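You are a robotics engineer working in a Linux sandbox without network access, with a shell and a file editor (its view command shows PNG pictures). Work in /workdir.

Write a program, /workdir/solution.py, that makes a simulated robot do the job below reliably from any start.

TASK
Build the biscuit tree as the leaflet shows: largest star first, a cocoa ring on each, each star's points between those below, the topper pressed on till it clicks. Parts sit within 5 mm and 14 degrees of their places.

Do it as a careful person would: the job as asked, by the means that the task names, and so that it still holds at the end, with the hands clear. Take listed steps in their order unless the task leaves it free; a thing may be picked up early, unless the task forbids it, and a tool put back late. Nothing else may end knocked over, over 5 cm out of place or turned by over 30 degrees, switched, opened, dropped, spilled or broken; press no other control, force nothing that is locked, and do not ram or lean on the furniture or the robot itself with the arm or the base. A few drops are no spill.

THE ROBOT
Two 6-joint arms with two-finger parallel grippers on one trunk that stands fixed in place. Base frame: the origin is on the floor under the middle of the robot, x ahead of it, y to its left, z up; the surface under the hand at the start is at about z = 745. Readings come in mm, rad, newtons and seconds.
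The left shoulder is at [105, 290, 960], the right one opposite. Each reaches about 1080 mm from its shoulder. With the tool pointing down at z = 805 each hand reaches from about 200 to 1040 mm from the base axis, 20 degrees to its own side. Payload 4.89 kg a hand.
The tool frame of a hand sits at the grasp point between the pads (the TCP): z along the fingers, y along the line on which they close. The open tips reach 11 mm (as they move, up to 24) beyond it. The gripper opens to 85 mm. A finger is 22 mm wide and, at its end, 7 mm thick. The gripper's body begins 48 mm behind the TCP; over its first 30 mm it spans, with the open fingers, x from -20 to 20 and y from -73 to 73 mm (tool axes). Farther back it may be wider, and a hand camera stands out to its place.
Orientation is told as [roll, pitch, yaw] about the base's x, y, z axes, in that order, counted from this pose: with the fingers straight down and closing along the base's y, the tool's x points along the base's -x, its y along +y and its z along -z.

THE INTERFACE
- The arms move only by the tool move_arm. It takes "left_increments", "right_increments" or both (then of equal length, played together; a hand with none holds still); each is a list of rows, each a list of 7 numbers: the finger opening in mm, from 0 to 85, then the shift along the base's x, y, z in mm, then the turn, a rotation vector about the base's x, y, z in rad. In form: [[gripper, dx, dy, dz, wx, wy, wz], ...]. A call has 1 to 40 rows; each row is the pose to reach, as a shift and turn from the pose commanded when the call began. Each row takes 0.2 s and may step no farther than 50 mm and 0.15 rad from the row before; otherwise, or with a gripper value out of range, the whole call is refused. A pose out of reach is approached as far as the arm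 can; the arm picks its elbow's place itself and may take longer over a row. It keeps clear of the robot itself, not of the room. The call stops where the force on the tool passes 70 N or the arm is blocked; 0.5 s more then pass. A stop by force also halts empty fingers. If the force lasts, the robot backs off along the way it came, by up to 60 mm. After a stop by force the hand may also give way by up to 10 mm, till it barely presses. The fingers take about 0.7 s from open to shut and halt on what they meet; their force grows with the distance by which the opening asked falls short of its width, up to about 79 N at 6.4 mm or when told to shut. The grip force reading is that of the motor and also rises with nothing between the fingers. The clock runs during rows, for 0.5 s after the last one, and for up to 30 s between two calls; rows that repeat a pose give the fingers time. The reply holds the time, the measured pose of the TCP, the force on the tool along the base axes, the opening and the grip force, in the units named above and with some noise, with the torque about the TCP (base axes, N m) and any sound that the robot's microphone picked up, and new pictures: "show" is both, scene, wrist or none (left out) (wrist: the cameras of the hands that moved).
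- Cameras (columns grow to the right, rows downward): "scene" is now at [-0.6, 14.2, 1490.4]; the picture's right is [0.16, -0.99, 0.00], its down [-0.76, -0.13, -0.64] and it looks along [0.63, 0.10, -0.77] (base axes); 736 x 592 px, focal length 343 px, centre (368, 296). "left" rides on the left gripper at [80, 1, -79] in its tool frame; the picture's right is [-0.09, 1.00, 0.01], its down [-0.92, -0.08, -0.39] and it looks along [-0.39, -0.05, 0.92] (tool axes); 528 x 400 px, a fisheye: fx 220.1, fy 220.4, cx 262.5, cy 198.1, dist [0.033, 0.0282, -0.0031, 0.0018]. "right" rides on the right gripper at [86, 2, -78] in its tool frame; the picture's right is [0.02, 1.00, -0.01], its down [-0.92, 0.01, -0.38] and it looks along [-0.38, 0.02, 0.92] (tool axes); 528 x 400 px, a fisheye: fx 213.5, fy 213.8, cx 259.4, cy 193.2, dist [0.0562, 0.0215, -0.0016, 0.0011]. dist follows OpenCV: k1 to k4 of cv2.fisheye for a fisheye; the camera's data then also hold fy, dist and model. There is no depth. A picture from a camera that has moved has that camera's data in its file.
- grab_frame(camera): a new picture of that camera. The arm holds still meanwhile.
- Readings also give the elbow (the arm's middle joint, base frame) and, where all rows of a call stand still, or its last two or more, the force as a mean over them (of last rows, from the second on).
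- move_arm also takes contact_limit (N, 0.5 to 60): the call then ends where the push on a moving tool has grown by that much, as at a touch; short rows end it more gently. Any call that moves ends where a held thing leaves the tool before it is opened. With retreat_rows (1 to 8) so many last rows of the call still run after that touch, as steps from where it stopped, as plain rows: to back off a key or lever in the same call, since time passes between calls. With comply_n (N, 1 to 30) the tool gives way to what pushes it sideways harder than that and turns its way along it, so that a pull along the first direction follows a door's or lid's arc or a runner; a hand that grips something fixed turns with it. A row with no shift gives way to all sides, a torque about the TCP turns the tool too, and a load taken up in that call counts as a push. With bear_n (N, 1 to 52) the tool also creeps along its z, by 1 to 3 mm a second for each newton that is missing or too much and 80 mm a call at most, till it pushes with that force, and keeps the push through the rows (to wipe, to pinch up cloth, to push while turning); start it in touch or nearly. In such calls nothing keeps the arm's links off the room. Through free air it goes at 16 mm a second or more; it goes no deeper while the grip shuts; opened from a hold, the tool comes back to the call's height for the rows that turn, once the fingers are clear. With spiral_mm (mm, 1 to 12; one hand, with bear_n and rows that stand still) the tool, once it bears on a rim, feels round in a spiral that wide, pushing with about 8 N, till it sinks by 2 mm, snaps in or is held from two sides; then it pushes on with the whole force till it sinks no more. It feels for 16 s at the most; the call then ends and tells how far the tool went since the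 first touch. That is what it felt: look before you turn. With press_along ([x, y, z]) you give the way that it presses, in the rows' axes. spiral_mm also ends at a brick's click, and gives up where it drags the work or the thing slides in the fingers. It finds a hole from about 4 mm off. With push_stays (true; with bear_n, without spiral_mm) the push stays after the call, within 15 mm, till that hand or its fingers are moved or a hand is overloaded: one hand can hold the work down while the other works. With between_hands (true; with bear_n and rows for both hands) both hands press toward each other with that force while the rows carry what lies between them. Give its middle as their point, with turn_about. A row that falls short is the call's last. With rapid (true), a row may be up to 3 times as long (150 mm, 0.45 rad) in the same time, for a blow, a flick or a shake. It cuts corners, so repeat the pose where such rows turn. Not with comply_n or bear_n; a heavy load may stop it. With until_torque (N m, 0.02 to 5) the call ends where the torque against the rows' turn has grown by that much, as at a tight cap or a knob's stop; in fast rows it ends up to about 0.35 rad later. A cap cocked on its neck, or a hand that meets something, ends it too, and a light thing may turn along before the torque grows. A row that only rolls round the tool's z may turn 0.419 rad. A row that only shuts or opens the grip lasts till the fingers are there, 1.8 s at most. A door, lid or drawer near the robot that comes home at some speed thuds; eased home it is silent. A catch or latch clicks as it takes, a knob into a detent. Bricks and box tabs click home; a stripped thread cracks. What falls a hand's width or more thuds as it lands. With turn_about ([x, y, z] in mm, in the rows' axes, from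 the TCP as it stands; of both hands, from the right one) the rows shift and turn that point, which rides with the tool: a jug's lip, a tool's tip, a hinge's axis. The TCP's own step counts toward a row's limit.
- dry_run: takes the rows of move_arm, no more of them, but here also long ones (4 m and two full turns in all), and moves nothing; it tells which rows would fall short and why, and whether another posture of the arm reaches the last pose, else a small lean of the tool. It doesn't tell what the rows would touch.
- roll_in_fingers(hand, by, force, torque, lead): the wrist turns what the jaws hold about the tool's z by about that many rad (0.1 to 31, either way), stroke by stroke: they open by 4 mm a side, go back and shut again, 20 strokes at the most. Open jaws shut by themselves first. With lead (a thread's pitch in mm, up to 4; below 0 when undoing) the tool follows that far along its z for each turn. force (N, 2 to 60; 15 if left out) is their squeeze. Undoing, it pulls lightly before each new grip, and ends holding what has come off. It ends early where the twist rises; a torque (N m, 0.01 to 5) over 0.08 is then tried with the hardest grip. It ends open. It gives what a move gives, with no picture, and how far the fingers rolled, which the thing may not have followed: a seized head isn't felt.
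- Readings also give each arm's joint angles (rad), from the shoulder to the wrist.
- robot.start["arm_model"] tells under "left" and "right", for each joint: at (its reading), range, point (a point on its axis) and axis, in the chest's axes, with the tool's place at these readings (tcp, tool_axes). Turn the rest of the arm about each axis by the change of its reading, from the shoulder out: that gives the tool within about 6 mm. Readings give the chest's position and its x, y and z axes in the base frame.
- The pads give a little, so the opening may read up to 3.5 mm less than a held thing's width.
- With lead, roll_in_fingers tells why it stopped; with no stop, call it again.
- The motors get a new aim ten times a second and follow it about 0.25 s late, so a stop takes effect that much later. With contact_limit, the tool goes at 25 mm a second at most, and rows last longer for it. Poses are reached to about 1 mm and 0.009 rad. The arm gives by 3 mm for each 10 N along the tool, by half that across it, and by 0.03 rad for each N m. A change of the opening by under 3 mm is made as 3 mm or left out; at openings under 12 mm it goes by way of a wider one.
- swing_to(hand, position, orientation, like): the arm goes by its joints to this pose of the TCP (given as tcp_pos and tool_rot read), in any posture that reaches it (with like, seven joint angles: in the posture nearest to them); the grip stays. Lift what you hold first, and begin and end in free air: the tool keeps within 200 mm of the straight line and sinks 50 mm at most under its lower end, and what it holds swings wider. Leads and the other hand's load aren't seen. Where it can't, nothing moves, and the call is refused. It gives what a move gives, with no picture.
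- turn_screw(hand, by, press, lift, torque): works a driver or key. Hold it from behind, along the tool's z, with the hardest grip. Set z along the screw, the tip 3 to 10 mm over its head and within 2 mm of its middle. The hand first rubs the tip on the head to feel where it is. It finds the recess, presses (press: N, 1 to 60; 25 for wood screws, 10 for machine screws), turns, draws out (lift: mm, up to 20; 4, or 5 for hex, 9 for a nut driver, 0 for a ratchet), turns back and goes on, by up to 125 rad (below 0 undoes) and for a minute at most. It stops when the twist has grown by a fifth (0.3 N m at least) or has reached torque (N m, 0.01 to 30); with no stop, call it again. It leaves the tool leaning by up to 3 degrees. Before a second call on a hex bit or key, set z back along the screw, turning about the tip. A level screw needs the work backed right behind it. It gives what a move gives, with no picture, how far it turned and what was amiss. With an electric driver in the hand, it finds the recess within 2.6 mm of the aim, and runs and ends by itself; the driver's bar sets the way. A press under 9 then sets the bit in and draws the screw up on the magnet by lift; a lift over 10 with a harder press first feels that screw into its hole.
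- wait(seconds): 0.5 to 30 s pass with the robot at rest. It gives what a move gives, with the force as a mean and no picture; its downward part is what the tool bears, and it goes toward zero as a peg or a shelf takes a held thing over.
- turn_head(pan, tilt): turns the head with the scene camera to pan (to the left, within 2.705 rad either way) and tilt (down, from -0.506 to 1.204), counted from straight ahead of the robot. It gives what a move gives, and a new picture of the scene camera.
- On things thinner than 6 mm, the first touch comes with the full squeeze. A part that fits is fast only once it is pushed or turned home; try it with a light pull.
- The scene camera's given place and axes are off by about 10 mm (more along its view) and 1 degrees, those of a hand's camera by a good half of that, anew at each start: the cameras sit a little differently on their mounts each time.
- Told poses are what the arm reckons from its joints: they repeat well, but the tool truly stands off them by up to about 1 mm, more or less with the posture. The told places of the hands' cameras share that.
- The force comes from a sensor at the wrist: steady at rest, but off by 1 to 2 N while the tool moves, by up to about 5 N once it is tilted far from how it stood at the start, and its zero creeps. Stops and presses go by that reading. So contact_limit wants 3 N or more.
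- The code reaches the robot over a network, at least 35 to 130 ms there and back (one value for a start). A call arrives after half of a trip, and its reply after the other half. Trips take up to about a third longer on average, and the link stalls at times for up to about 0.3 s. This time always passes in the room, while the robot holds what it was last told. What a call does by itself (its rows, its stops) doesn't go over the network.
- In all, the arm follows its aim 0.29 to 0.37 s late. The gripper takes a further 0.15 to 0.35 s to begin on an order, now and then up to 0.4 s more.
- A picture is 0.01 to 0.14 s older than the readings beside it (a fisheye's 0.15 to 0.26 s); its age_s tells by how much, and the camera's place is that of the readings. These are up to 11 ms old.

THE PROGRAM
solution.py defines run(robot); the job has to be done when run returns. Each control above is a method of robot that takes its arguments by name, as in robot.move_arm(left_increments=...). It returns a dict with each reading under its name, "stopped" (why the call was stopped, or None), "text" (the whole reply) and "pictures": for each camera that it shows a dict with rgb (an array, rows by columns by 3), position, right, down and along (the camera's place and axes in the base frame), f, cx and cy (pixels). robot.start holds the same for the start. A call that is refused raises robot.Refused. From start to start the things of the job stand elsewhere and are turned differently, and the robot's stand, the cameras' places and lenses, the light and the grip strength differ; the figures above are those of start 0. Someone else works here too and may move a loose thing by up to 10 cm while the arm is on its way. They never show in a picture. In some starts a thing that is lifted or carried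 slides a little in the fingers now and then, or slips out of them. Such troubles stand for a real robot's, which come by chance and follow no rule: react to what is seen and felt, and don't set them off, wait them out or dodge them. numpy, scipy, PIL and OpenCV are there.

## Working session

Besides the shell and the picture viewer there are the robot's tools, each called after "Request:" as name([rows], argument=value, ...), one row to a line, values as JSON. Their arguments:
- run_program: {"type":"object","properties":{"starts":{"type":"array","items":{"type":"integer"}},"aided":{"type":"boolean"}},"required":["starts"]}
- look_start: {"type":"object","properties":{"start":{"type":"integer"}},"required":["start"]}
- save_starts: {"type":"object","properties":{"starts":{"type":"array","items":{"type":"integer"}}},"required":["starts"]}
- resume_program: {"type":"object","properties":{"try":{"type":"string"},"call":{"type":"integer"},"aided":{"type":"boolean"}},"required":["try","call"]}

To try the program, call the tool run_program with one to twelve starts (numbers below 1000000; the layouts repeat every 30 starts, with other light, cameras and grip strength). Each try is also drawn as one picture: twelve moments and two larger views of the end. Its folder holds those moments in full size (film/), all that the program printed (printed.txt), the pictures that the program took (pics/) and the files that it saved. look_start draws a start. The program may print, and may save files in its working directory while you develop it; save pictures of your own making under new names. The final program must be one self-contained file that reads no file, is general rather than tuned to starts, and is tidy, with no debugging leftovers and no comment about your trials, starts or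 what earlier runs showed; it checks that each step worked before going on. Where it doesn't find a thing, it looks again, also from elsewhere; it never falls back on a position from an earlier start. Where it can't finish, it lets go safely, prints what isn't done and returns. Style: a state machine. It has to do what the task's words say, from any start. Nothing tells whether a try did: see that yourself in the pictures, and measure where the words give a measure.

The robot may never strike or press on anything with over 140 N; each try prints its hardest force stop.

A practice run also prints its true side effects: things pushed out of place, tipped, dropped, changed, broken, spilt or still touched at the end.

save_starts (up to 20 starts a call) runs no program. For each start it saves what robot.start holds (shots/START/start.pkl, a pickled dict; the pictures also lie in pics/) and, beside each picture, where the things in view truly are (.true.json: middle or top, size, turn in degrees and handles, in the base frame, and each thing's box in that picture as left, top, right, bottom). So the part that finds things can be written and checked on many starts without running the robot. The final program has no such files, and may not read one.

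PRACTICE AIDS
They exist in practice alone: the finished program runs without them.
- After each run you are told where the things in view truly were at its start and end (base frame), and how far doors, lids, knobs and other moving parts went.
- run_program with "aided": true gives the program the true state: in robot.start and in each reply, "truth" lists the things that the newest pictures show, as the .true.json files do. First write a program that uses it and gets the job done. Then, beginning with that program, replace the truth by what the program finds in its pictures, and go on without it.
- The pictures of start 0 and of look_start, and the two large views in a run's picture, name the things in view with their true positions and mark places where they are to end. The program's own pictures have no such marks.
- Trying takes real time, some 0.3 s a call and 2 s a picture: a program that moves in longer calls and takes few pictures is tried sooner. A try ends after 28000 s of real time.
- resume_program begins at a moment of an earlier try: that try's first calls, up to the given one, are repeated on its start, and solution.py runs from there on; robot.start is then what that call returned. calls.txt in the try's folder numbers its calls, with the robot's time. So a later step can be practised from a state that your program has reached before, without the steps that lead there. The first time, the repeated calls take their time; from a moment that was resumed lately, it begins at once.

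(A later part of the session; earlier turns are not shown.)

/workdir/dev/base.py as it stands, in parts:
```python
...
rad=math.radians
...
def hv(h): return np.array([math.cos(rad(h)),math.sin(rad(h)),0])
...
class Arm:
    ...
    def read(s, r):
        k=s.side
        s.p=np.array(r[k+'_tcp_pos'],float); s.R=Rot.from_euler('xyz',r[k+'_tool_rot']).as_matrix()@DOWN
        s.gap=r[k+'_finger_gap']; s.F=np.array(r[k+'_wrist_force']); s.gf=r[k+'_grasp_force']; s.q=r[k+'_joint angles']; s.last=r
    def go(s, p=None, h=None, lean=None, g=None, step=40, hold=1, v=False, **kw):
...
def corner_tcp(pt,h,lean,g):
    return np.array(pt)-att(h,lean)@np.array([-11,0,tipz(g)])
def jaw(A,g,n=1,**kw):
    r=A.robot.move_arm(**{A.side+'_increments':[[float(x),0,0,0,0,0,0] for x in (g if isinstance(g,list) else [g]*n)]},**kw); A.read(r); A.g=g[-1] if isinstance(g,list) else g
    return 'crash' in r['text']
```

Request:
run_program(starts=[1,2,3], aided=true)

```text
start 1: the program ran to its end; ended at 368 s after 235 calls; force stops 0; side effects: tree star broken; tree ring broken; tree ring broken; tree ring broken; tree ring broken; tree star broken; picture: runs/007_start1/film.png
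truly, at the start (base frame, mm): iced star biscuit middle [551.0, 309.0, 786.0], turned -88.0 degrees; cocoa ring biscuit middle [430.0, 474.0, 786.0], turned -82.0 degrees; iced star biscuit middle [661.0, 461.0, 786.0], turned -28.0 degrees; cocoa ring biscuit middle [439.0, 412.0, 786.0], turned -82.0 degrees; iced star biscuit middle [664.0, -145.0, 786.0], turned -23.0 degrees; cocoa ring biscuit middle [447.0, 349.0, 786.0], turned -82.0 degrees; iced star biscuit middle [548.0, -237.0, 786.0], turned -4.0 degrees; cocoa ring biscuit middle [462.0, 243.0, 786.0], turned -82.0 degrees; iced star biscuit middle [686.0, 317.0, 786.0], turned -11.0 degrees; cocoa ring biscuit middle [443.0, -116.0, 786.0], turned -88.0 degrees; iced star biscuit middle [529.0, 458.0, 786.0], turned 111.0 degrees; cocoa ring biscuit middle [445.0, -176.0, 786.0], turned -88.0 degrees; iced star biscuit middle [541.0, -130.0, 786.0], turned -22.0 degrees; cocoa ring biscuit middle [447.0, -235.0, 786.0], turned -88.0 degrees; iced star biscuit middle [672.0, -257.0, 786.0], turned -11.0 degrees; cocoa ring biscuit middle [449.0, -295.0, 786.0], turned -88.0 degrees
truly, at the end (base frame, mm): iced star biscuit middle [551.0, 308.0, 786.0], turned -87.0 degrees; cocoa ring biscuit middle [430.0, 474.0, 786.0], turned -82.0 degrees; iced star biscuit middle [661.0, 461.0, 786.0], turned -28.0 degrees; cocoa ring biscuit middle [439.0, 412.0, 786.0], turned -82.0 degrees; iced star biscuit middle [664.0, -145.0, 786.0], turned -23.0 degrees; cocoa ring biscuit middle [447.0, 349.0, 786.0], turned -91.0 degrees; iced star biscuit middle [548.0, -237.0, 786.0], turned -4.0 degrees; cocoa ring biscuit middle [462.0, 243.0, 786.0], turned -82.0 degrees; iced star biscuit middle [686.0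, 317.0, 786.0], turned -11.0 degrees; cocoa ring biscuit middle [-7220.0, 33614.0, -59998.0], turned -88.0 degrees; iced star biscuit middle [529.0, 458.0, 786.0], turned 111.0 degrees; cocoa ring biscuit middle [-7145.0, 35612.0, -59998.0], turned -93.0 degrees; iced star biscuit middle [542.0, -130.0, 786.0], turned -22.0 degrees; cocoa ring biscuit middle [-7070.0, 37611.0, -59998.0], turned -90.0 degrees; iced star biscuit middle [673.0, -257.0, 786.0], turned -10.0 degrees; cocoa ring biscuit middle [450.0, -294.0, 786.0], turned -89.0 degrees
1:27.2/0.9>27.2/1.2[-1] 26.7:27.2/0.2[-1] 26.3:27.2/2.0>27.2/2.9[-1] 25.9:27.2/3.8>27.2/3.5[-1] 25.5:27.2/7.0>27.2/7.3[-1] 25.1:27.2/6.3>27.2/7.0[-1] 24.7:27.2/6.6>27.2/7.0[-1] 24.3:27.2/11.7>27.2/11.5[-1] 23.9:27.2/11.5>27.2/11.5[-1] 23.5:27.2/11.8>27.2/12.2[-1] 23.1:27.2/15.7>27.2/16.0[-1] 22.7:27.2/16.4>27.2/17.0[-1] 22.3:27.2/15.0>27.2/19.4[-2] 21.9:19.8/0.3[-2] CRASH
--- 15 ring 4 27.9:28.2/0.0[0] 27.5:27.5/0.3[0] 27.1:27.5/2.1>27.5/2.5[0] 26.7:27.5/3.8>27.5/4.2[0] 26.3:27.5/3.4>27.5/3.2[-1] 25.9:27.5/5.4>27.5/5.9[-1] 25.5:27.5/6.0>27.5/5.8[-1] 25.1:27.5/11.6>27.5/11.3[-1] 24.7:27.5/11.2>27.5/11.2[-1] 24.3:27.5/11.9>27.5/11.6[-1] 23.9:27.5/15.9>27.5/15.4[-1] 23.5:27.5/12.4>27.5/15.5[-1] 23.1:27.5/19.6[-1] CRASH
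False right t 183.3 p [ 451.2 -304.1  857.4] err [ 1.4 -1.4  0.6] 0.007 gap 39.7 gf 0.1 F [-1.   0.5  3. ] stop None []
--- 7 ring 22.5 25.9:25.6/0.1[0] 25.5:25.6/0.1[0] 25.1:25.6/0.1[0] 24.7:25.6/4.4>25.6/3.2[0] 24.3:25.6/2.7>25.6/3.1[0] 23.9:25.6/7.4>25.6/7.7[0] 23.5:25.6/7.0>25.6/5.9[0] 23.1:25.6/11.4>25.6/12.0[0] 22.7:25.6/11.3>25.6/11.5[0] 22.3:25.6/12.3>25.6/12.5[0] 21.9:25.6/15.8>25.6/16.3[0] 21.5:25.6/16.4>25.6/16.5[0] 21.1:25.6/19.5[0] CRASH
--- 5 ring 14 27.1:26.9/0.0[0] 26.7:26.9/0.0[-1] 26.3:26.9/2.4>26.9/2.4[-1] 25.9:26.9/2.8>26.9/3.0[-1] 25.5:26.2/3.9>26.2/3.5[-3] 25.1:25.6/1.2>25.6/1.7[-8] 24.7:25.6/2.9>25.6/3.1[-8] 24.3:25.6/5.2>25.6/4.8[-8] 23.9:25.6/11.5>25.6/5.1[-8] 23.5:25.6/11.7>25.6/11.3[-8] 23.1:25.6/10.6>25.6/11.0[-8] 22.7:25.6/11.6>25.6/11.6[-8] 22.3:25.6/12.1>25.6/12.1[-8] 21.9:25.6/15.5>25.6/16.0[-8] 21.5:25.6/16.7>25.6/16.2[-9] 21.1:25.6/17.7>25.6/20.2[-9] 
--- 0 tips 0 57.7:57.9/0.1[0] 57.3:57.9/0.0[0] 56.9:57.0/0.1[1] 56.5:57.0/0.2[1] 56.1:57.0/0.1[1] 55.7:57.0/2.2>57.0/2.4[1] 55.3:57.0/2.8>57.0/3.4[1] 54.9:57.0/4.4>57.0/4.4[1] 54.5:57.0/6.7>57.0/6.9[1] 54.1:57.0/8.0>57.0/7.4[1] 53.7:57.0/7.4>57.0/7.3[1] 53.3:57.0/11.4>57.0/11.1[1] 52.9:57.0/11.9>57.0/11.7[1] 52.5:57.0/15.9>57.0/15.9[1] 52.1:57.0/14.7>57.0/16.0[1] 51.7:57.0/19.3[1] CRASH
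--- 14 tips 0 30.6:30.7/0.0[0] 30.2:30.4/0.0[0] 29.8:30.1/0.3[1] 29.4:30.1/0.2[1] 29.0:30.1/2.1>30.1/3.0[1] 28.6:30.1/3.9>30.1/3.9[1] 28.2:29.4/5.4>29.4/5.0[1] 27.8:30.1/6.6>29.4/6.3[1] 27.4:29.4/6.6>29.4/6.2[1] 27.0:29.4/10.9>29.4/10.9[1] 26.6:29.4/11.3>29.4/11.2[1] 26.2:29.4/15.0>29.4/15.7[1] 25.8:29.4/15.7>29.4/15.9[1] 25.4:29.4/17.1[1] CRASH
False right t 368.0 p [ 682.6 -285.7  855.7] err [ 1.3 -1.6  1.1] 0.003 gap 42.9 gf 0.0 F [-0.7 -0.3  3.4] stop None []
518.7721955776215

start 2: the program ran to its end; ended at 392 s after 248 calls; force stops 0; side effects: tree ring broken; picture: runs/007_start2/film.png
truly, at the start (base frame, mm): iced star biscuit middle [538.0, 336.0, 798.0], turned -29.0 degrees; cocoa ring biscuit middle [413.0, 503.0, 798.0], turned 155.0 degrees; iced star biscuit middle [745.0, -144.0, 798.0], turned 154.0 degrees; cocoa ring biscuit middle [423.0, 439.0, 798.0], turned -82.0 degrees; iced star biscuit middle [648.0, 493.0, 798.0], turned -35.0 degrees; cocoa ring biscuit middle [432.0, 376.0, 798.0], turned -82.0 degrees; iced star biscuit middle [674.0, 347.0, 798.0], turned -49.0 degrees; cocoa ring biscuit middle [448.0, 268.0, 798.0], turned -82.0 degrees; iced star biscuit middle [655.0, -264.0, 798.0], turned 5.0 degrees; cocoa ring biscuit middle [522.0, -173.0, 798.0], turned -73.0 degrees; iced star biscuit middle [513.0, 488.0, 798.0], turned -11.0 degrees; cocoa ring biscuit middle [539.0, -231.0, 798.0], turned -73.0 degrees; iced star biscuit middle [621.0, -161.0, 798.0], turned -7.0 degrees; cocoa ring biscuit middle [556.0, -289.0, 798.0], turned -4.0 degrees; iced star biscuit middle [783.0, -252.0, 798.0], turned -21.0 degrees; cocoa ring biscuit middle [574.0, -346.0, 798.0], turned -73.0 degrees
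truly, at the end (base frame, mm): iced star biscuit middle [535.0, 334.0, 798.0], turned -34.0 degrees; cocoa ring biscuit middle [410.0, 501.0, 798.0], turned 155.0 degrees; iced star biscuit middle [745.0, -144.0, 798.0], turned 154.0 degrees; cocoa ring biscuit middle [419.0, 437.0, 798.0], turned -81.0 degrees; iced star biscuit middle [644.0, 491.0, 798.0], turned -35.0 degrees; cocoa ring biscuit middle [-11502.0, 28134.0, -59987.0], turned -92.0 degrees; iced star biscuit middle [671.0, 346.0, 798.0], turned -48.0 degrees; cocoa ring biscuit middle [445.0, 266.0, 798.0], turned -82.0 degrees; iced star biscuit middle [655.0, -264.0, 798.0], turned 5.0 degrees; cocoa ring biscuit middle [522.0, -173.0, 798.0], turned -73.0 degrees; iced star biscuit middle [510.0, 486.0, 798.0], turned -11.0 degrees; cocoa ring biscuit middle [539.0, -231.0, 798.0], turned -79.0 degrees; iced star biscuit middle [621.0, -161.0, 798.0], turned -7.0 degrees; cocoa ring biscuit middle [556.0, -289.0, 798.0], turned -5.0 degrees; iced star biscuit middle [783.0, -251.0, 798.0], turned -22.0 degrees; cocoa ring biscuit middle [574.0, -346.0, 798.0], turned -74.0 degrees
6.0/9.5>26.0/9.7[-6] 23.0:26.0/9.6>26.0/9.5[-6] 22.6:26.0/13.0>26.0/13.1[-6] 22.2:26.0/13.3>26.0/13.3[-6] 21.8:26.0/11.7>26.0/15.9[-6] 21.4:26.0/16.5>26.0/17.0[-6] 21.0:26.0/19.7>26.0/20.3[-6] 
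--- 13 ring 10 27.8:28.1/0.0[0] 27.4:27.6/1.1>27.6/1.4[0] 27.0:27.6/0.9>27.6/1.1[0] 26.6:27.6/2.3>27.6/2.8[0] 26.2:27.6/3.9>27.6/4.0[0] 25.8:27.6/6.4>27.6/6.2[0] 25.4:27.6/5.9>27.6/6.0[0] 25.0:27.6/9.5>27.6/9.7[0] 24.6:27.6/9.1>27.6/9.4[0] 24.2:27.6/12.3>27.6/13.3[0] 23.8:27.6/12.9>27.6/13.2[0] 23.4:27.6/12.3>27.6/17.0[-1] 23.0:27.6/11.4>27.6/16.1[-1] 22.6:27.6/19.6>27.6/20.3[-1] 22.2:27.6/20.0>27.6/20.1[-1] 21.8:27.6/20.6>27.6/21.0[-1] 
--- 15 ring 4 28.1:28.9/0.0[-1] 27.7:28.1/0.4>28.1/0.9[-1] 27.3:28.1/0.6>28.1/0.3[-1] 26.9:28.1/2.7>28.1/2.8[-1] 26.5:28.1/2.6>28.1/6.4[-1] 26.1:28.1/6.4>28.1/6.3[-1] 25.7:28.1/6.2>28.1/6.2[-1] 25.3:28.1/9.4>28.1/9.2[-1] 24.9:28.1/9.4>28.1/9.9[-1] 24.5:28.1/12.7>28.1/13.2[-1] 24.1:28.1/13.5>28.1/13.6[-1] 23.7:28.1/17.1>28.1/16.2[-1] 23.3:28.1/12.9>28.1/16.0[-1] 22.9:28.1/19.9>28.1/20.1[-1] 22.5:28.1/20.8>28.1/20.3[-1] 22.1:28.1/20.6>28.1/19.9[-1] 
--- 7 ring 22.5 26.1:26.0/0.1[0] 25.7:26.0/0.0[0] 25.3:26.0/1.4>26.0/2.0[0] 24.9:26.0/2.4>26.0/2.6[0] 24.5:26.0/6.2>26.0/6.5[0] 24.1:26.0/4.0>26.0/4.6[0] 23.7:26.0/9.5>26.0/9.7[0] 23.3:26.0/9.0>26.0/9.7[0] 22.9:26.0/10.4>26.0/9.9[0] 22.5:26.0/13.2>26.0/13.3[0] 22.1:26.0/9.7>26.0/13.4[0] 21.7:26.0/16.1>26.0/17.1[0] 21.3:26.0/19.9>26.0/20.3[0] 20.9:26.0/20.3>26.0/20.2[0] 20.5:26.0/20.5>26.0/20.9[0] 20.1:26.0/20.3>26.0/20.4[0] 
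--- 5 ring 14 27.4:27.3/0.1[0] 27.0:27.3/0.0[0] 26.6:27.3/2.1>27.3/1.6[0] 26.2:27.3/3.4>27.3/3.0[0] 25.8:27.3/5.8>27.3/5.6[0] 25.4:16.9/4.8[-10] CRASH
--- 0 tips 0 58.8:59.5/0.0[-4] 58.4:58.8/0.1[-4] 58.0:58.8/0.1[-4] 57.6:58.0/0.0[-4] 57.2:57.7/0.1[-5] 56.8:57.7/0.1[-5] 56.4:57.2/2.1>57.2/1.9[-5] 56.0:57.2/3.4>57.2/2.8[-5] 55.6:57.2/2.6>57.2/3.0[-5] 55.2:57.2/7.2>57.2/6.8[-5] 54.8:57.2/6.6>57.2/6.1[-5] 54.4:57.2/6.3>57.2/5.8[-5] 54.0:57.2/9.4>57.2/8.6[-5] 53.6:57.2/10.2>57.2/9.8[-5] 53.2:57.2/13.2>57.2/13.1[-5] 52.8:57.2/10.4>57.2/15.9[-5] 
--- 14 tips 0 31.1:31.7/0.0[0] 30.7:30.7/0.0[0] 30.3:30.7/0.0[0] 29.9:30.4/0.0[-1] 29.5:30.4/1.9>30.4/1.9[-1] 29.1:30.4/2.7>30.4/2.7[-1] 28.7:30.4/5.8>30.4/5.4[-1] 28.3:30.4/5.8>30.4/5.7[-1] 27.9:30.4/5.8>30.4/6.2[-1] 27.5:30.4/9.4>30.4/9.0[-1] 27.1:30.4/9.6>30.4/9.5[-1] 26.7:30.4/12.6>30.4/12.9[-1] 26.3:30.4/8.8>30.4/13.0[-1] 25.9:30.4/16.4>30.4/13.7[-1] 25.5:30.4/13.5>30.4/16.5[-1] 25.1:30.4/19.8>30.4/19.9[-1] 
613.7418954372406

start 3: the program ran to its end; ended at 274 s after 161 calls; force stops 0; side effects: tree star broken; tree ring broken; tree ring broken; tree ring broken; tree ring broken; tree ring broken; picture: runs/007_start3/film.png
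truly, at the start (base frame, mm): iced star biscuit middle [499.0, 419.0, 781.0], turned -43.0 degrees; cocoa ring biscuit middle [414.0, 594.0, 781.0], turned -93.0 degrees; iced star biscuit middle [628.0, 543.0, 781.0], turned 142.0 degrees; cocoa ring biscuit middle [411.0, 534.0, 781.0], turned -93.0 degrees; iced star biscuit middle [626.0, 404.0, 781.0], turned -73.0 degrees; cocoa ring biscuit middle [409.0, 474.0, 781.0], turned -93.0 degrees; iced star biscuit middle [704.0, -56.0, 781.0], turned 22.0 degrees; cocoa ring biscuit middle [404.0, 372.0, 781.0], turned -93.0 degrees; iced star biscuit middle [583.0, -126.0, 781.0], turned -40.0 degrees; cocoa ring biscuit middle [501.0, 1.0, 781.0], turned -96.0 degrees; iced star biscuit middle [503.0, 562.0, 781.0], turned -110.0 degrees; cocoa ring biscuit middle [495.0, -55.0, 781.0], turned -96.0 degrees; iced star biscuit middle [591.0, -24.0, 781.0], turned 175.0 degrees; cocoa ring biscuit middle [488.0, -111.0, 781.0], turned -96.0 degrees; iced star biscuit middle [697.0, -162.0, 781.0], turned -19.0 degrees; cocoa ring biscuit middle [482.0, -167.0, 781.0], turned -96.0 degrees
truly, at the end (base frame, mm): iced star biscuit middle [499.0, 418.0, 781.0], turned -44.0 degrees; cocoa ring biscuit middle [414.0, 594.0, 781.0], turned -93.0 degrees; iced star biscuit middle [628.0, 543.0, 781.0], turned 142.0 degrees; cocoa ring biscuit middle [411.0, 534.0, 781.0], turned -93.0 degrees; iced star biscuit middle [626.0, 404.0, 781.0], turned -73.0 degrees; cocoa ring biscuit middle [410.0, 473.0, 781.0], turned -104.0 degrees; iced star biscuit middle [704.0, -55.0, 781.0], turned 22.0 degrees; cocoa ring biscuit middle [405.0, 372.0, 781.0], turned -93.0 degrees; iced star biscuit middle [582.0, -125.0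, 781.0], turned -40.0 degrees; cocoa ring biscuit middle [-11695.0, 32330.0, -60001.0], turned -96.0 degrees; iced star biscuit middle [503.0, 562.0, 781.0], turned -110.0 degrees; cocoa ring biscuit middle [-11892.0, 34320.0, -60001.0], turned -101.0 degrees; iced star biscuit middle [592.0, -23.0, 781.0], turned 175.0 degrees; cocoa ring biscuit middle [-12088.0, 36310.0, -60001.0], turned -98.0 degrees; iced star biscuit middle [696.0, -161.0, 781.0], turned -20.0 degrees; cocoa ring biscuit middle [481.0, -165.0, 781.0], turned -97.0 degrees
size [89.0, 102.0, 8.0]
--- 9 ring 22.5 24.5:24.8/0.0[0] 24.1:24.4/0.0[0] 23.7:24.4/2.8>24.4/3.0[0] 23.3:24.4/5.3>24.4/5.3[0] 22.9:24.4/6.1>24.4/5.7[0] 22.5:24.4/5.3>24.4/10.5[0] 22.1:24.4/15.7>24.4/15.4[0] 21.7:24.4/16.1>24.4/15.6[0] 21.3:24.4/15.9>24.4/15.9[0] 20.9:24.4/21.5>24.4/21.1[0] 20.5:24.4/19.7>24.4/21.3[0] 20.1:18.4/0.0[0] CRASH
--- 11 ring 17 25.3:25.6/0.1[-1] 24.9:24.8/0.2[-1] 24.5:24.8/0.2[-2] 24.1:24.4/2.6>24.4/2.4[-3] 23.7:24.4/4.0>24.4/3.6[-4] 23.3:24.4/3.2>24.4/3.5[-5] 22.9:24.4/7.4>24.4/7.1[-5] 22.5:22.8/0.2[-5] CRASH
--- 13 ring 10 26.0:25.6/0.1[-1] 25.6:26.0/0.1[-1] 25.2:25.6/0.4>25.6/0.9[-1] 24.8:25.6/4.7>25.6/4.6[-1] 24.4:25.6/4.0>25.6/3.6[-1] 24.0:25.6/15.0>25.6/9.3[-1] 23.6:25.6/9.2>25.6/9.2[-2] 23.2:25.6/9.4>25.6/9.1[-2] 22.8:25.6/14.9>25.6/15.6[-2] 22.4:25.6/16.1>25.6/16.6[-2] 22.0:25.6/21.7>25.6/21.9[-2] 21.6:25.6/20.7>25.6/21.3[-2] 21.2:20.8/2.8[-2] CRASH
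--- 15 ring 4 26.4:26.4/0.1[-1] 26.0:26.0/0.1[-1] 25.6:26.0/3.6>26.0/4.3[-1] 25.2:26.0/5.4>26.0/5.4[-1] 24.8:26.0/2.5>26.0/6.9[-1] CRASH
--- 7 ring 22.5 24.5:24.8/0.0[0] 24.1:24.4/2.0>24.4/1.5[0] 23.7:24.4/0.5>24.4/0.7[0] 23.3:24.4/4.7>24.4/4.6[0] 22.9:24.4/3.6>24.4/10.0[0] 22.5:24.4/5.2>24.4/11.2[0] 22.1:24.4/8.4>24.4/8.0[0] 21.7:24.4/15.3>24.4/15.4[0] 21.3:24.4/15.2>24.4/15.3[0] 20.9:24.4/21.5[0] CRASH
--- 5 ring 14 25.7:25.6/0.4>25.6/0.5[0] 25.3:25.6/0.6>25.6/0.6[0] 24.9:25.6/0.6>25.6/0.5[0] 24.5:25.6/3.7>25.6/4.3[0] 24.1:24.4/0.1[-11] 23.7:24.4/4.6>24.4/4.7[-11] 23.3:24.4/3.8>24.4/3.8[-11] 22.9:24.4/8.3>24.4/7.9[-11] 22.5:24.4/10.7>24.4/10.9[-11] 22.1:24.4/9.3>24.4/9.5[-11] 21.7:24.4/15.3>24.4/15.1[-11] 21.3:24.4/15.5>24.4/15.6[-11] 20.9:24.4/22.1[-11] CRASH
--- 0 tips 0 55.4:55.5/0.1[0] 55.0:55.2/0.0[0] 54.6:54.8/0.1[-1] 54.2:54.5/0.0[-1] 53.8:54.0/0.1[-1] 53.4:54.0/0.1[-1] 53.0:54.0/3.7>54.0/3.2[-1] 52.6:54.0/3.3>54.0/4.0[-1] 52.2:58.9/0.0[-1] CRASH
--- 14 tips 0 29.4:29.6/0.1[-1] 29.0:28.8/0.0[-1] 28.6:28.4/0.0[-1] 28.2:28.4/0.0[-1] 27.8:28.4/2.2>28.4/2.7[-1] 27.4:28.4/1.7>28.4/1.2[-1] 27.0:28.4/4.4>28.4/4.8[-1] 26.6:28.4/4.3>28.4/10.3[-1] CRASH
444.80706453323364
```

```bash
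cd /workdir; cat > dev/e6.py <<'E'
def run(robot):
    L,R=Arm(robot,'left'),Arm(robot,'right'); t0=time.time()
    def seq(name,gs):
        out=[]
        for g in gs:
            c=R.last['clock']; jaw(R,g); e=g[-1] if isinstance(g,list) else g
            extra=[l for l in R.last['text'].split('\n') if not l.startswith(('clock','left','right','chest','head'))]
            out.append(f'{e:.1f}:{R.gap}({R.last["clock"]-c:.1f}s){extra if extra else ""}')
        print(name,' '.join(out))
    seq('small',[50,49.5,49,48.5,48,47.5,47,46.5,46,45.5,45,44.5])
    seq('2mm',[40,38,36,34,32,34,36])
    for n in (2,4,5,7,8,9,10,11,13):
        seq(f'ramp{n}',[40,[40-0.5*i for i in range(1,n+1)]])
    seq('far',[40,30,40,29.8,40,29.6,40,29.4,40,29.2,40,29,40,28.8,40,28.6])
    seq('shut',[0]); print(R.gf)
    print(time.time()-t0,R.last['clock'])
E
cat dev/base.py dev/e6.py > solution.py
```

```text
(no output)
```

Request:
run_program(starts=[0,1], aided=true)

```text
start 0: the program ran to its end; ended at 83 s after 54 calls; force stops 0; side effects: none; picture: runs/008_start0/film.png
truly, at the start (base frame, mm): iced star biscuit middle [623.0, 549.0, 787.0], turned -12.0 degrees; cocoa ring biscuit middle [398.0, 566.0, 787.0], turned -83.0 degrees; iced star biscuit middle [513.0, 402.0, 787.0], turned 41.0 degrees; cocoa ring biscuit middle [405.0, 505.0, 787.0], turned -83.0 degrees; iced star biscuit middle [673.0, -102.0, 787.0], turned 55.0 degrees; cocoa ring biscuit middle [412.0, 443.0, 787.0], turned -83.0 degrees; iced star biscuit middle [644.0, 408.0, 787.0], turned -22.0 degrees; cocoa ring biscuit middle [424.0, 339.0, 787.0], turned -83.0 degrees; iced star biscuit middle [494.0, 548.0, 787.0], turned -111.0 degrees; cocoa ring biscuit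 middle [456.0, -111.0, 787.0], turned -78.0 degrees; iced star biscuit middle [576.0, -209.0, 787.0], turned -179.0 degrees; cocoa ring biscuit middle [468.0, -168.0, 787.0], turned -78.0 degrees; iced star biscuit middle [552.0, -108.0, 787.0], turned -165.0 degrees; cocoa ring biscuit middle [479.0, -224.0, 787.0], turned -78.0 degrees; iced star biscuit middle [699.0, -209.0, 787.0], turned 83.0 degrees; cocoa ring biscuit middle [491.0, -281.0, 787.0], turned -78.0 degrees
truly, at the end (base frame, mm): iced star biscuit middle [623.0, 549.0, 787.0], turned -12.0 degrees; cocoa ring biscuit middle [398.0, 566.0, 787.0], turned -83.0 degrees; iced star biscuit middle [513.0, 402.0, 787.0], turned 41.0 degrees; cocoa ring biscuit middle [405.0, 505.0, 787.0], turned -83.0 degrees; iced star biscuit middle [673.0, -102.0, 787.0], turned 55.0 degrees; cocoa ring biscuit middle [412.0, 443.0, 787.0], turned -83.0 degrees; iced star biscuit middle [644.0, 408.0, 787.0], turned -22.0 degrees; cocoa ring biscuit middle [424.0, 339.0, 787.0], turned -83.0 degrees; iced star biscuit middle [494.0, 548.0, 787.0], turned -111.0 degrees; cocoa ring biscuit middle [456.0, -111.0, 787.0], turned -78.0 degrees; iced star biscuit middle [576.0, -209.0, 787.0], turned -179.0 degrees; cocoa ring biscuit middle [468.0, -168.0, 787.0], turned -78.0 degrees; iced star biscuit middle [552.0, -108.0, 787.0], turned -165.0 degrees; cocoa ring biscuit middle [479.0, -224.0, 787.0], turned -78.0 degrees; iced star biscuit middle [699.0, -209.0, 787.0], turned 83.0 degrees; cocoa ring biscuit middle [491.0, -281.0, 787.0], turned -78.0 degrees
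small 50.0:50.5(1.6s) 49.5:50.5(0.9s) 49.0:50.5(1.0s) 48.5:50.5(0.9s) 48.0:47.1(1.7s) 47.5:47.1(0.9s) 47.0:47.1(1.0s) 46.5:47.1(0.9s) 46.0:47.1(0.9s) 45.5:47.1(1.0s) 45.0:44.5(1.6s) 44.5:44.5(1.0s)
2mm 40.0:40.3(1.4s) 38.0:37.2(1.6s) 36.0:37.2(1.0s) 34.0:34.6(1.6s) 32.0:31.2(1.6s) 34.0:34.6(1.7s) 36.0:37.2(1.6s)
ramp2 40.0:40.3(1.7s) 39.0:40.3(1.1s)
ramp4 40.0:40.3(1.0s) 38.0:37.2(2.2s)
ramp5 40.0:40.3(1.7s) 37.5:37.2(1.8s)
ramp7 40.0:40.3(1.6s) 36.5:37.2(2.1s)
ramp8 40.0:40.3(1.7s) 36.0:37.2(2.3s)
ramp9 40.0:40.3(1.7s) 35.5:37.2(2.5s)
ramp10 40.0:40.3(1.7s) 35.0:34.6(3.4s)
ramp11 40.0:40.3(1.2s) 34.5:34.6(3.6s)
ramp13 40.0:40.3(1.4s) 33.5:34.6(3.3s)
far 40.0:40.3(1.2s) 30.0:30.4(1.3s) 40.0:40.3(1.4s) 29.8:30.4(1.3s) 40.0:40.3(1.2s) 29.6:29.3(1.3s) 40.0:40.3(1.4s) 29.4:29.3(1.3s) 40.0:40.3(1.4s) 29.2:29.3(1.5s) 40.0:40.3(1.4s) 29.0:29.3(1.3s) 40.0:40.3(1.2s) 28.8:29.3(1.3s) 40.0:40.3(1.2s) 28.6:28.5(1.5s)
shut 0.0:0.0(1.6s)
56.8
69.96726894378662 82.7

start 1: the program ran to its end; ended at 78 s after 54 calls; force stops 0; side effects: none; picture: runs/008_start1/film.png
truly, at the start (base frame, mm): iced star biscuit middle [551.0, 309.0, 786.0], turned -88.0 degrees; cocoa ring biscuit middle [430.0, 474.0, 786.0], turned -82.0 degrees; iced star biscuit middle [661.0, 461.0, 786.0], turned -28.0 degrees; cocoa ring biscuit middle [439.0, 412.0, 786.0], turned -82.0 degrees; iced star biscuit middle [664.0, -145.0, 786.0], turned -23.0 degrees; cocoa ring biscuit middle [447.0, 349.0, 786.0], turned -82.0 degrees; iced star biscuit middle [548.0, -237.0, 786.0], turned -4.0 degrees; cocoa ring biscuit middle [462.0, 243.0, 786.0], turned -82.0 degrees; iced star biscuit middle [686.0, 317.0, 786.0], turned -11.0 degrees; cocoa ring biscuit middle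 [443.0, -116.0, 786.0], turned -88.0 degrees; iced star biscuit middle [529.0, 458.0, 786.0], turned 111.0 degrees; cocoa ring biscuit middle [445.0, -176.0, 786.0], turned -88.0 degrees; iced star biscuit middle [541.0, -130.0, 786.0], turned -22.0 degrees; cocoa ring biscuit middle [447.0, -235.0, 786.0], turned -88.0 degrees; iced star biscuit middle [672.0, -257.0, 786.0], turned -11.0 degrees; cocoa ring biscuit middle [449.0, -295.0, 786.0], turned -88.0 degrees
truly, at the end (base frame, mm): iced star biscuit middle [551.0, 309.0, 786.0], turned -88.0 degrees; cocoa ring biscuit middle [430.0, 474.0, 786.0], turned -82.0 degrees; iced star biscuit middle [661.0, 461.0, 786.0], turned -28.0 degrees; cocoa ring biscuit middle [439.0, 412.0, 786.0], turned -82.0 degrees; iced star biscuit middle [664.0, -145.0, 786.0], turned -23.0 degrees; cocoa ring biscuit middle [447.0, 349.0, 786.0], turned -82.0 degrees; iced star biscuit middle [548.0, -237.0, 786.0], turned -4.0 degrees; cocoa ring biscuit middle [462.0, 243.0, 786.0], turned -82.0 degrees; iced star biscuit middle [686.0, 317.0, 786.0], turned -11.0 degrees; cocoa ring biscuit middle [443.0, -116.0, 786.0], turned -88.0 degrees; iced star biscuit middle [529.0, 458.0, 786.0], turned 111.0 degrees; cocoa ring biscuit middle [445.0, -176.0, 786.0], turned -88.0 degrees; iced star biscuit middle [541.0, -130.0, 786.0], turned -22.0 degrees; cocoa ring biscuit middle [447.0, -235.0, 786.0], turned -88.0 degrees; iced star biscuit middle [672.0, -257.0, 786.0], turned -11.0 degrees; cocoa ring biscuit middle [449.0, -295.0, 786.0], turned -88.0 degrees
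small 50.0:50.6(1.3s) 49.5:50.6(0.9s) 49.0:50.6(0.9s) 48.5:50.6(0.9s) 48.0:47.4(1.5s) 47.5:47.4(0.9s) 47.0:47.4(0.8s) 46.5:47.4(0.9s) 46.0:47.4(0.9s) 45.5:47.4(0.9s) 45.0:44.5(1.5s) 44.5:44.5(0.9s)
2mm 40.0:40.3(1.3s) 38.0:37.1(1.5s) 36.0:37.1(0.9s) 34.0:34.6(1.5s) 32.0:31.4(1.5s) 34.0:34.6(1.5s) 36.0:37.1(1.5s)
ramp2 40.0:40.3(1.5s) 39.0:40.3(1.1s)
ramp4 40.0:40.3(0.9s) 38.0:37.1(2.1s)
ramp5 40.0:40.3(1.5s) 37.5:37.1(1.7s)
ramp7 40.0:40.3(1.5s) 36.5:37.1(2.1s)
ramp8 40.0:40.3(1.5s) 36.0:37.1(2.3s)
ramp9 40.0:40.3(1.6s) 35.5:37.1(2.4s)
ramp10 40.0:40.3(1.6s) 35.0:34.6(3.3s)
ramp11 40.0:40.3(1.2s) 34.5:34.6(2.9s)
ramp13 40.0:40.3(1.3s) 33.5:34.6(3.4s)
far 40.0:40.3(1.2s) 30.0:30.4(1.1s) 40.0:40.3(1.5s) 29.8:30.4(1.3s) 40.0:40.3(1.3s) 29.6:29.1(1.3s) 40.0:40.3(1.2s) 29.4:29.1(1.3s) 40.0:40.3(1.3s) 29.2:29.1(1.3s) 40.0:40.3(1.3s) 29.0:29.1(1.3s) 40.0:40.3(1.2s) 28.8:29.1(1.3s) 40.0:40.3(1.3s) 28.6:28.5(1.3s)
shut 0.0:0.0(1.5s)
30.4
67.85625147819519 77.9
```

```bash
cd /workdir; cat > dev/e7.py <<'E'
def run(robot):
    L,R=Arm(robot,'left'),Arm(robot,'right')
    T=robot.start['truth']; t0=time.time()
    for A in (L,R):
        jaw(A,0); A.read(robot.wait(seconds=0.5)); A.level=A.gf/7.3; print('shut',A.gf)
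    print('size',T[0]['size'])
    def tr(r,i):
        t=r['truth'][i]
        return (np.array(t['centre'])-A.p).round(0).tolist(),t['yaw']-T[i]['yaw'],t['tilt']
    for i,A,h0,mode,dl in [(0,L,270,'tips',0),(7,L,290,'ring',22.5),(9,R,80,'ring',22.5),(11,R,80,'ring',12),(12,R,80,'tips',0),(2,None,0,'tips',0)]:
        t=T[i]; c=np.array(t['centre']); Rr=t['size'][0]/0.866/2
        if A is None: A,h0=(L,270) if c[1]>T[12]['centre'][1]+200 else (R,80)
        lean=42
        if mode=='tips': h=h0+(t['yaw']-h0+30)%60-30
        else: h=h0+(t['yaw']+dl-h0+22.5)%45-22.5
        back,w,deep={'tips':(0.866*Rr-1,Rr+3.5,4),'ring':(0,T[0]['size'][1]/105*26.7*math.cos(rad(dl))+0.4,0)}[mode]
        pt=c-hv(h)*back; pt[2]=c[2]-4.3-deep
        p=corner_tcp(pt,h,lean,w)
        A.go(p+[0,0,50],h,lean,g=min(85,w+12))
        A.go(p,step=15)
        g=w; out=[]
        while g>w-6:
            cr=jaw(A,[g+3.3,g,g,g]); out.append(f'{g:.1f}:{A.gap}/{A.gf}')
            if cr or A.gf>0.35*A.level: break
            g-=0.4
        print('---',i,mode,dl,' '.join(out),'CRASH' if cr else '',tr(A.last,i))
        r=A.go(p+[0,0,15],step=5); print('  lift',A.gap,A.gf,tr(r,i),end='')
        r=A.go(p+hv(h)*200+[0,0,200]); print('  out',A.gap,A.gf,tr(r,i),end='')
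        r=robot.wait(seconds=5); A.read(r); print('  wait',A.gap,A.gf,tr(r,i),end='')
        r=A.go(p+[0,0,15]); print('  back',A.gap,A.gf,tr(r,i))
        A.go(p+[0,0,1],step=5)
        jaw(A,min(85,w+12))
        A.go(p+[0,0,50])
    print(time.time()-t0)
E
cat dev/base.py dev/e7.py > solution.py
```

```text
(no output)
```

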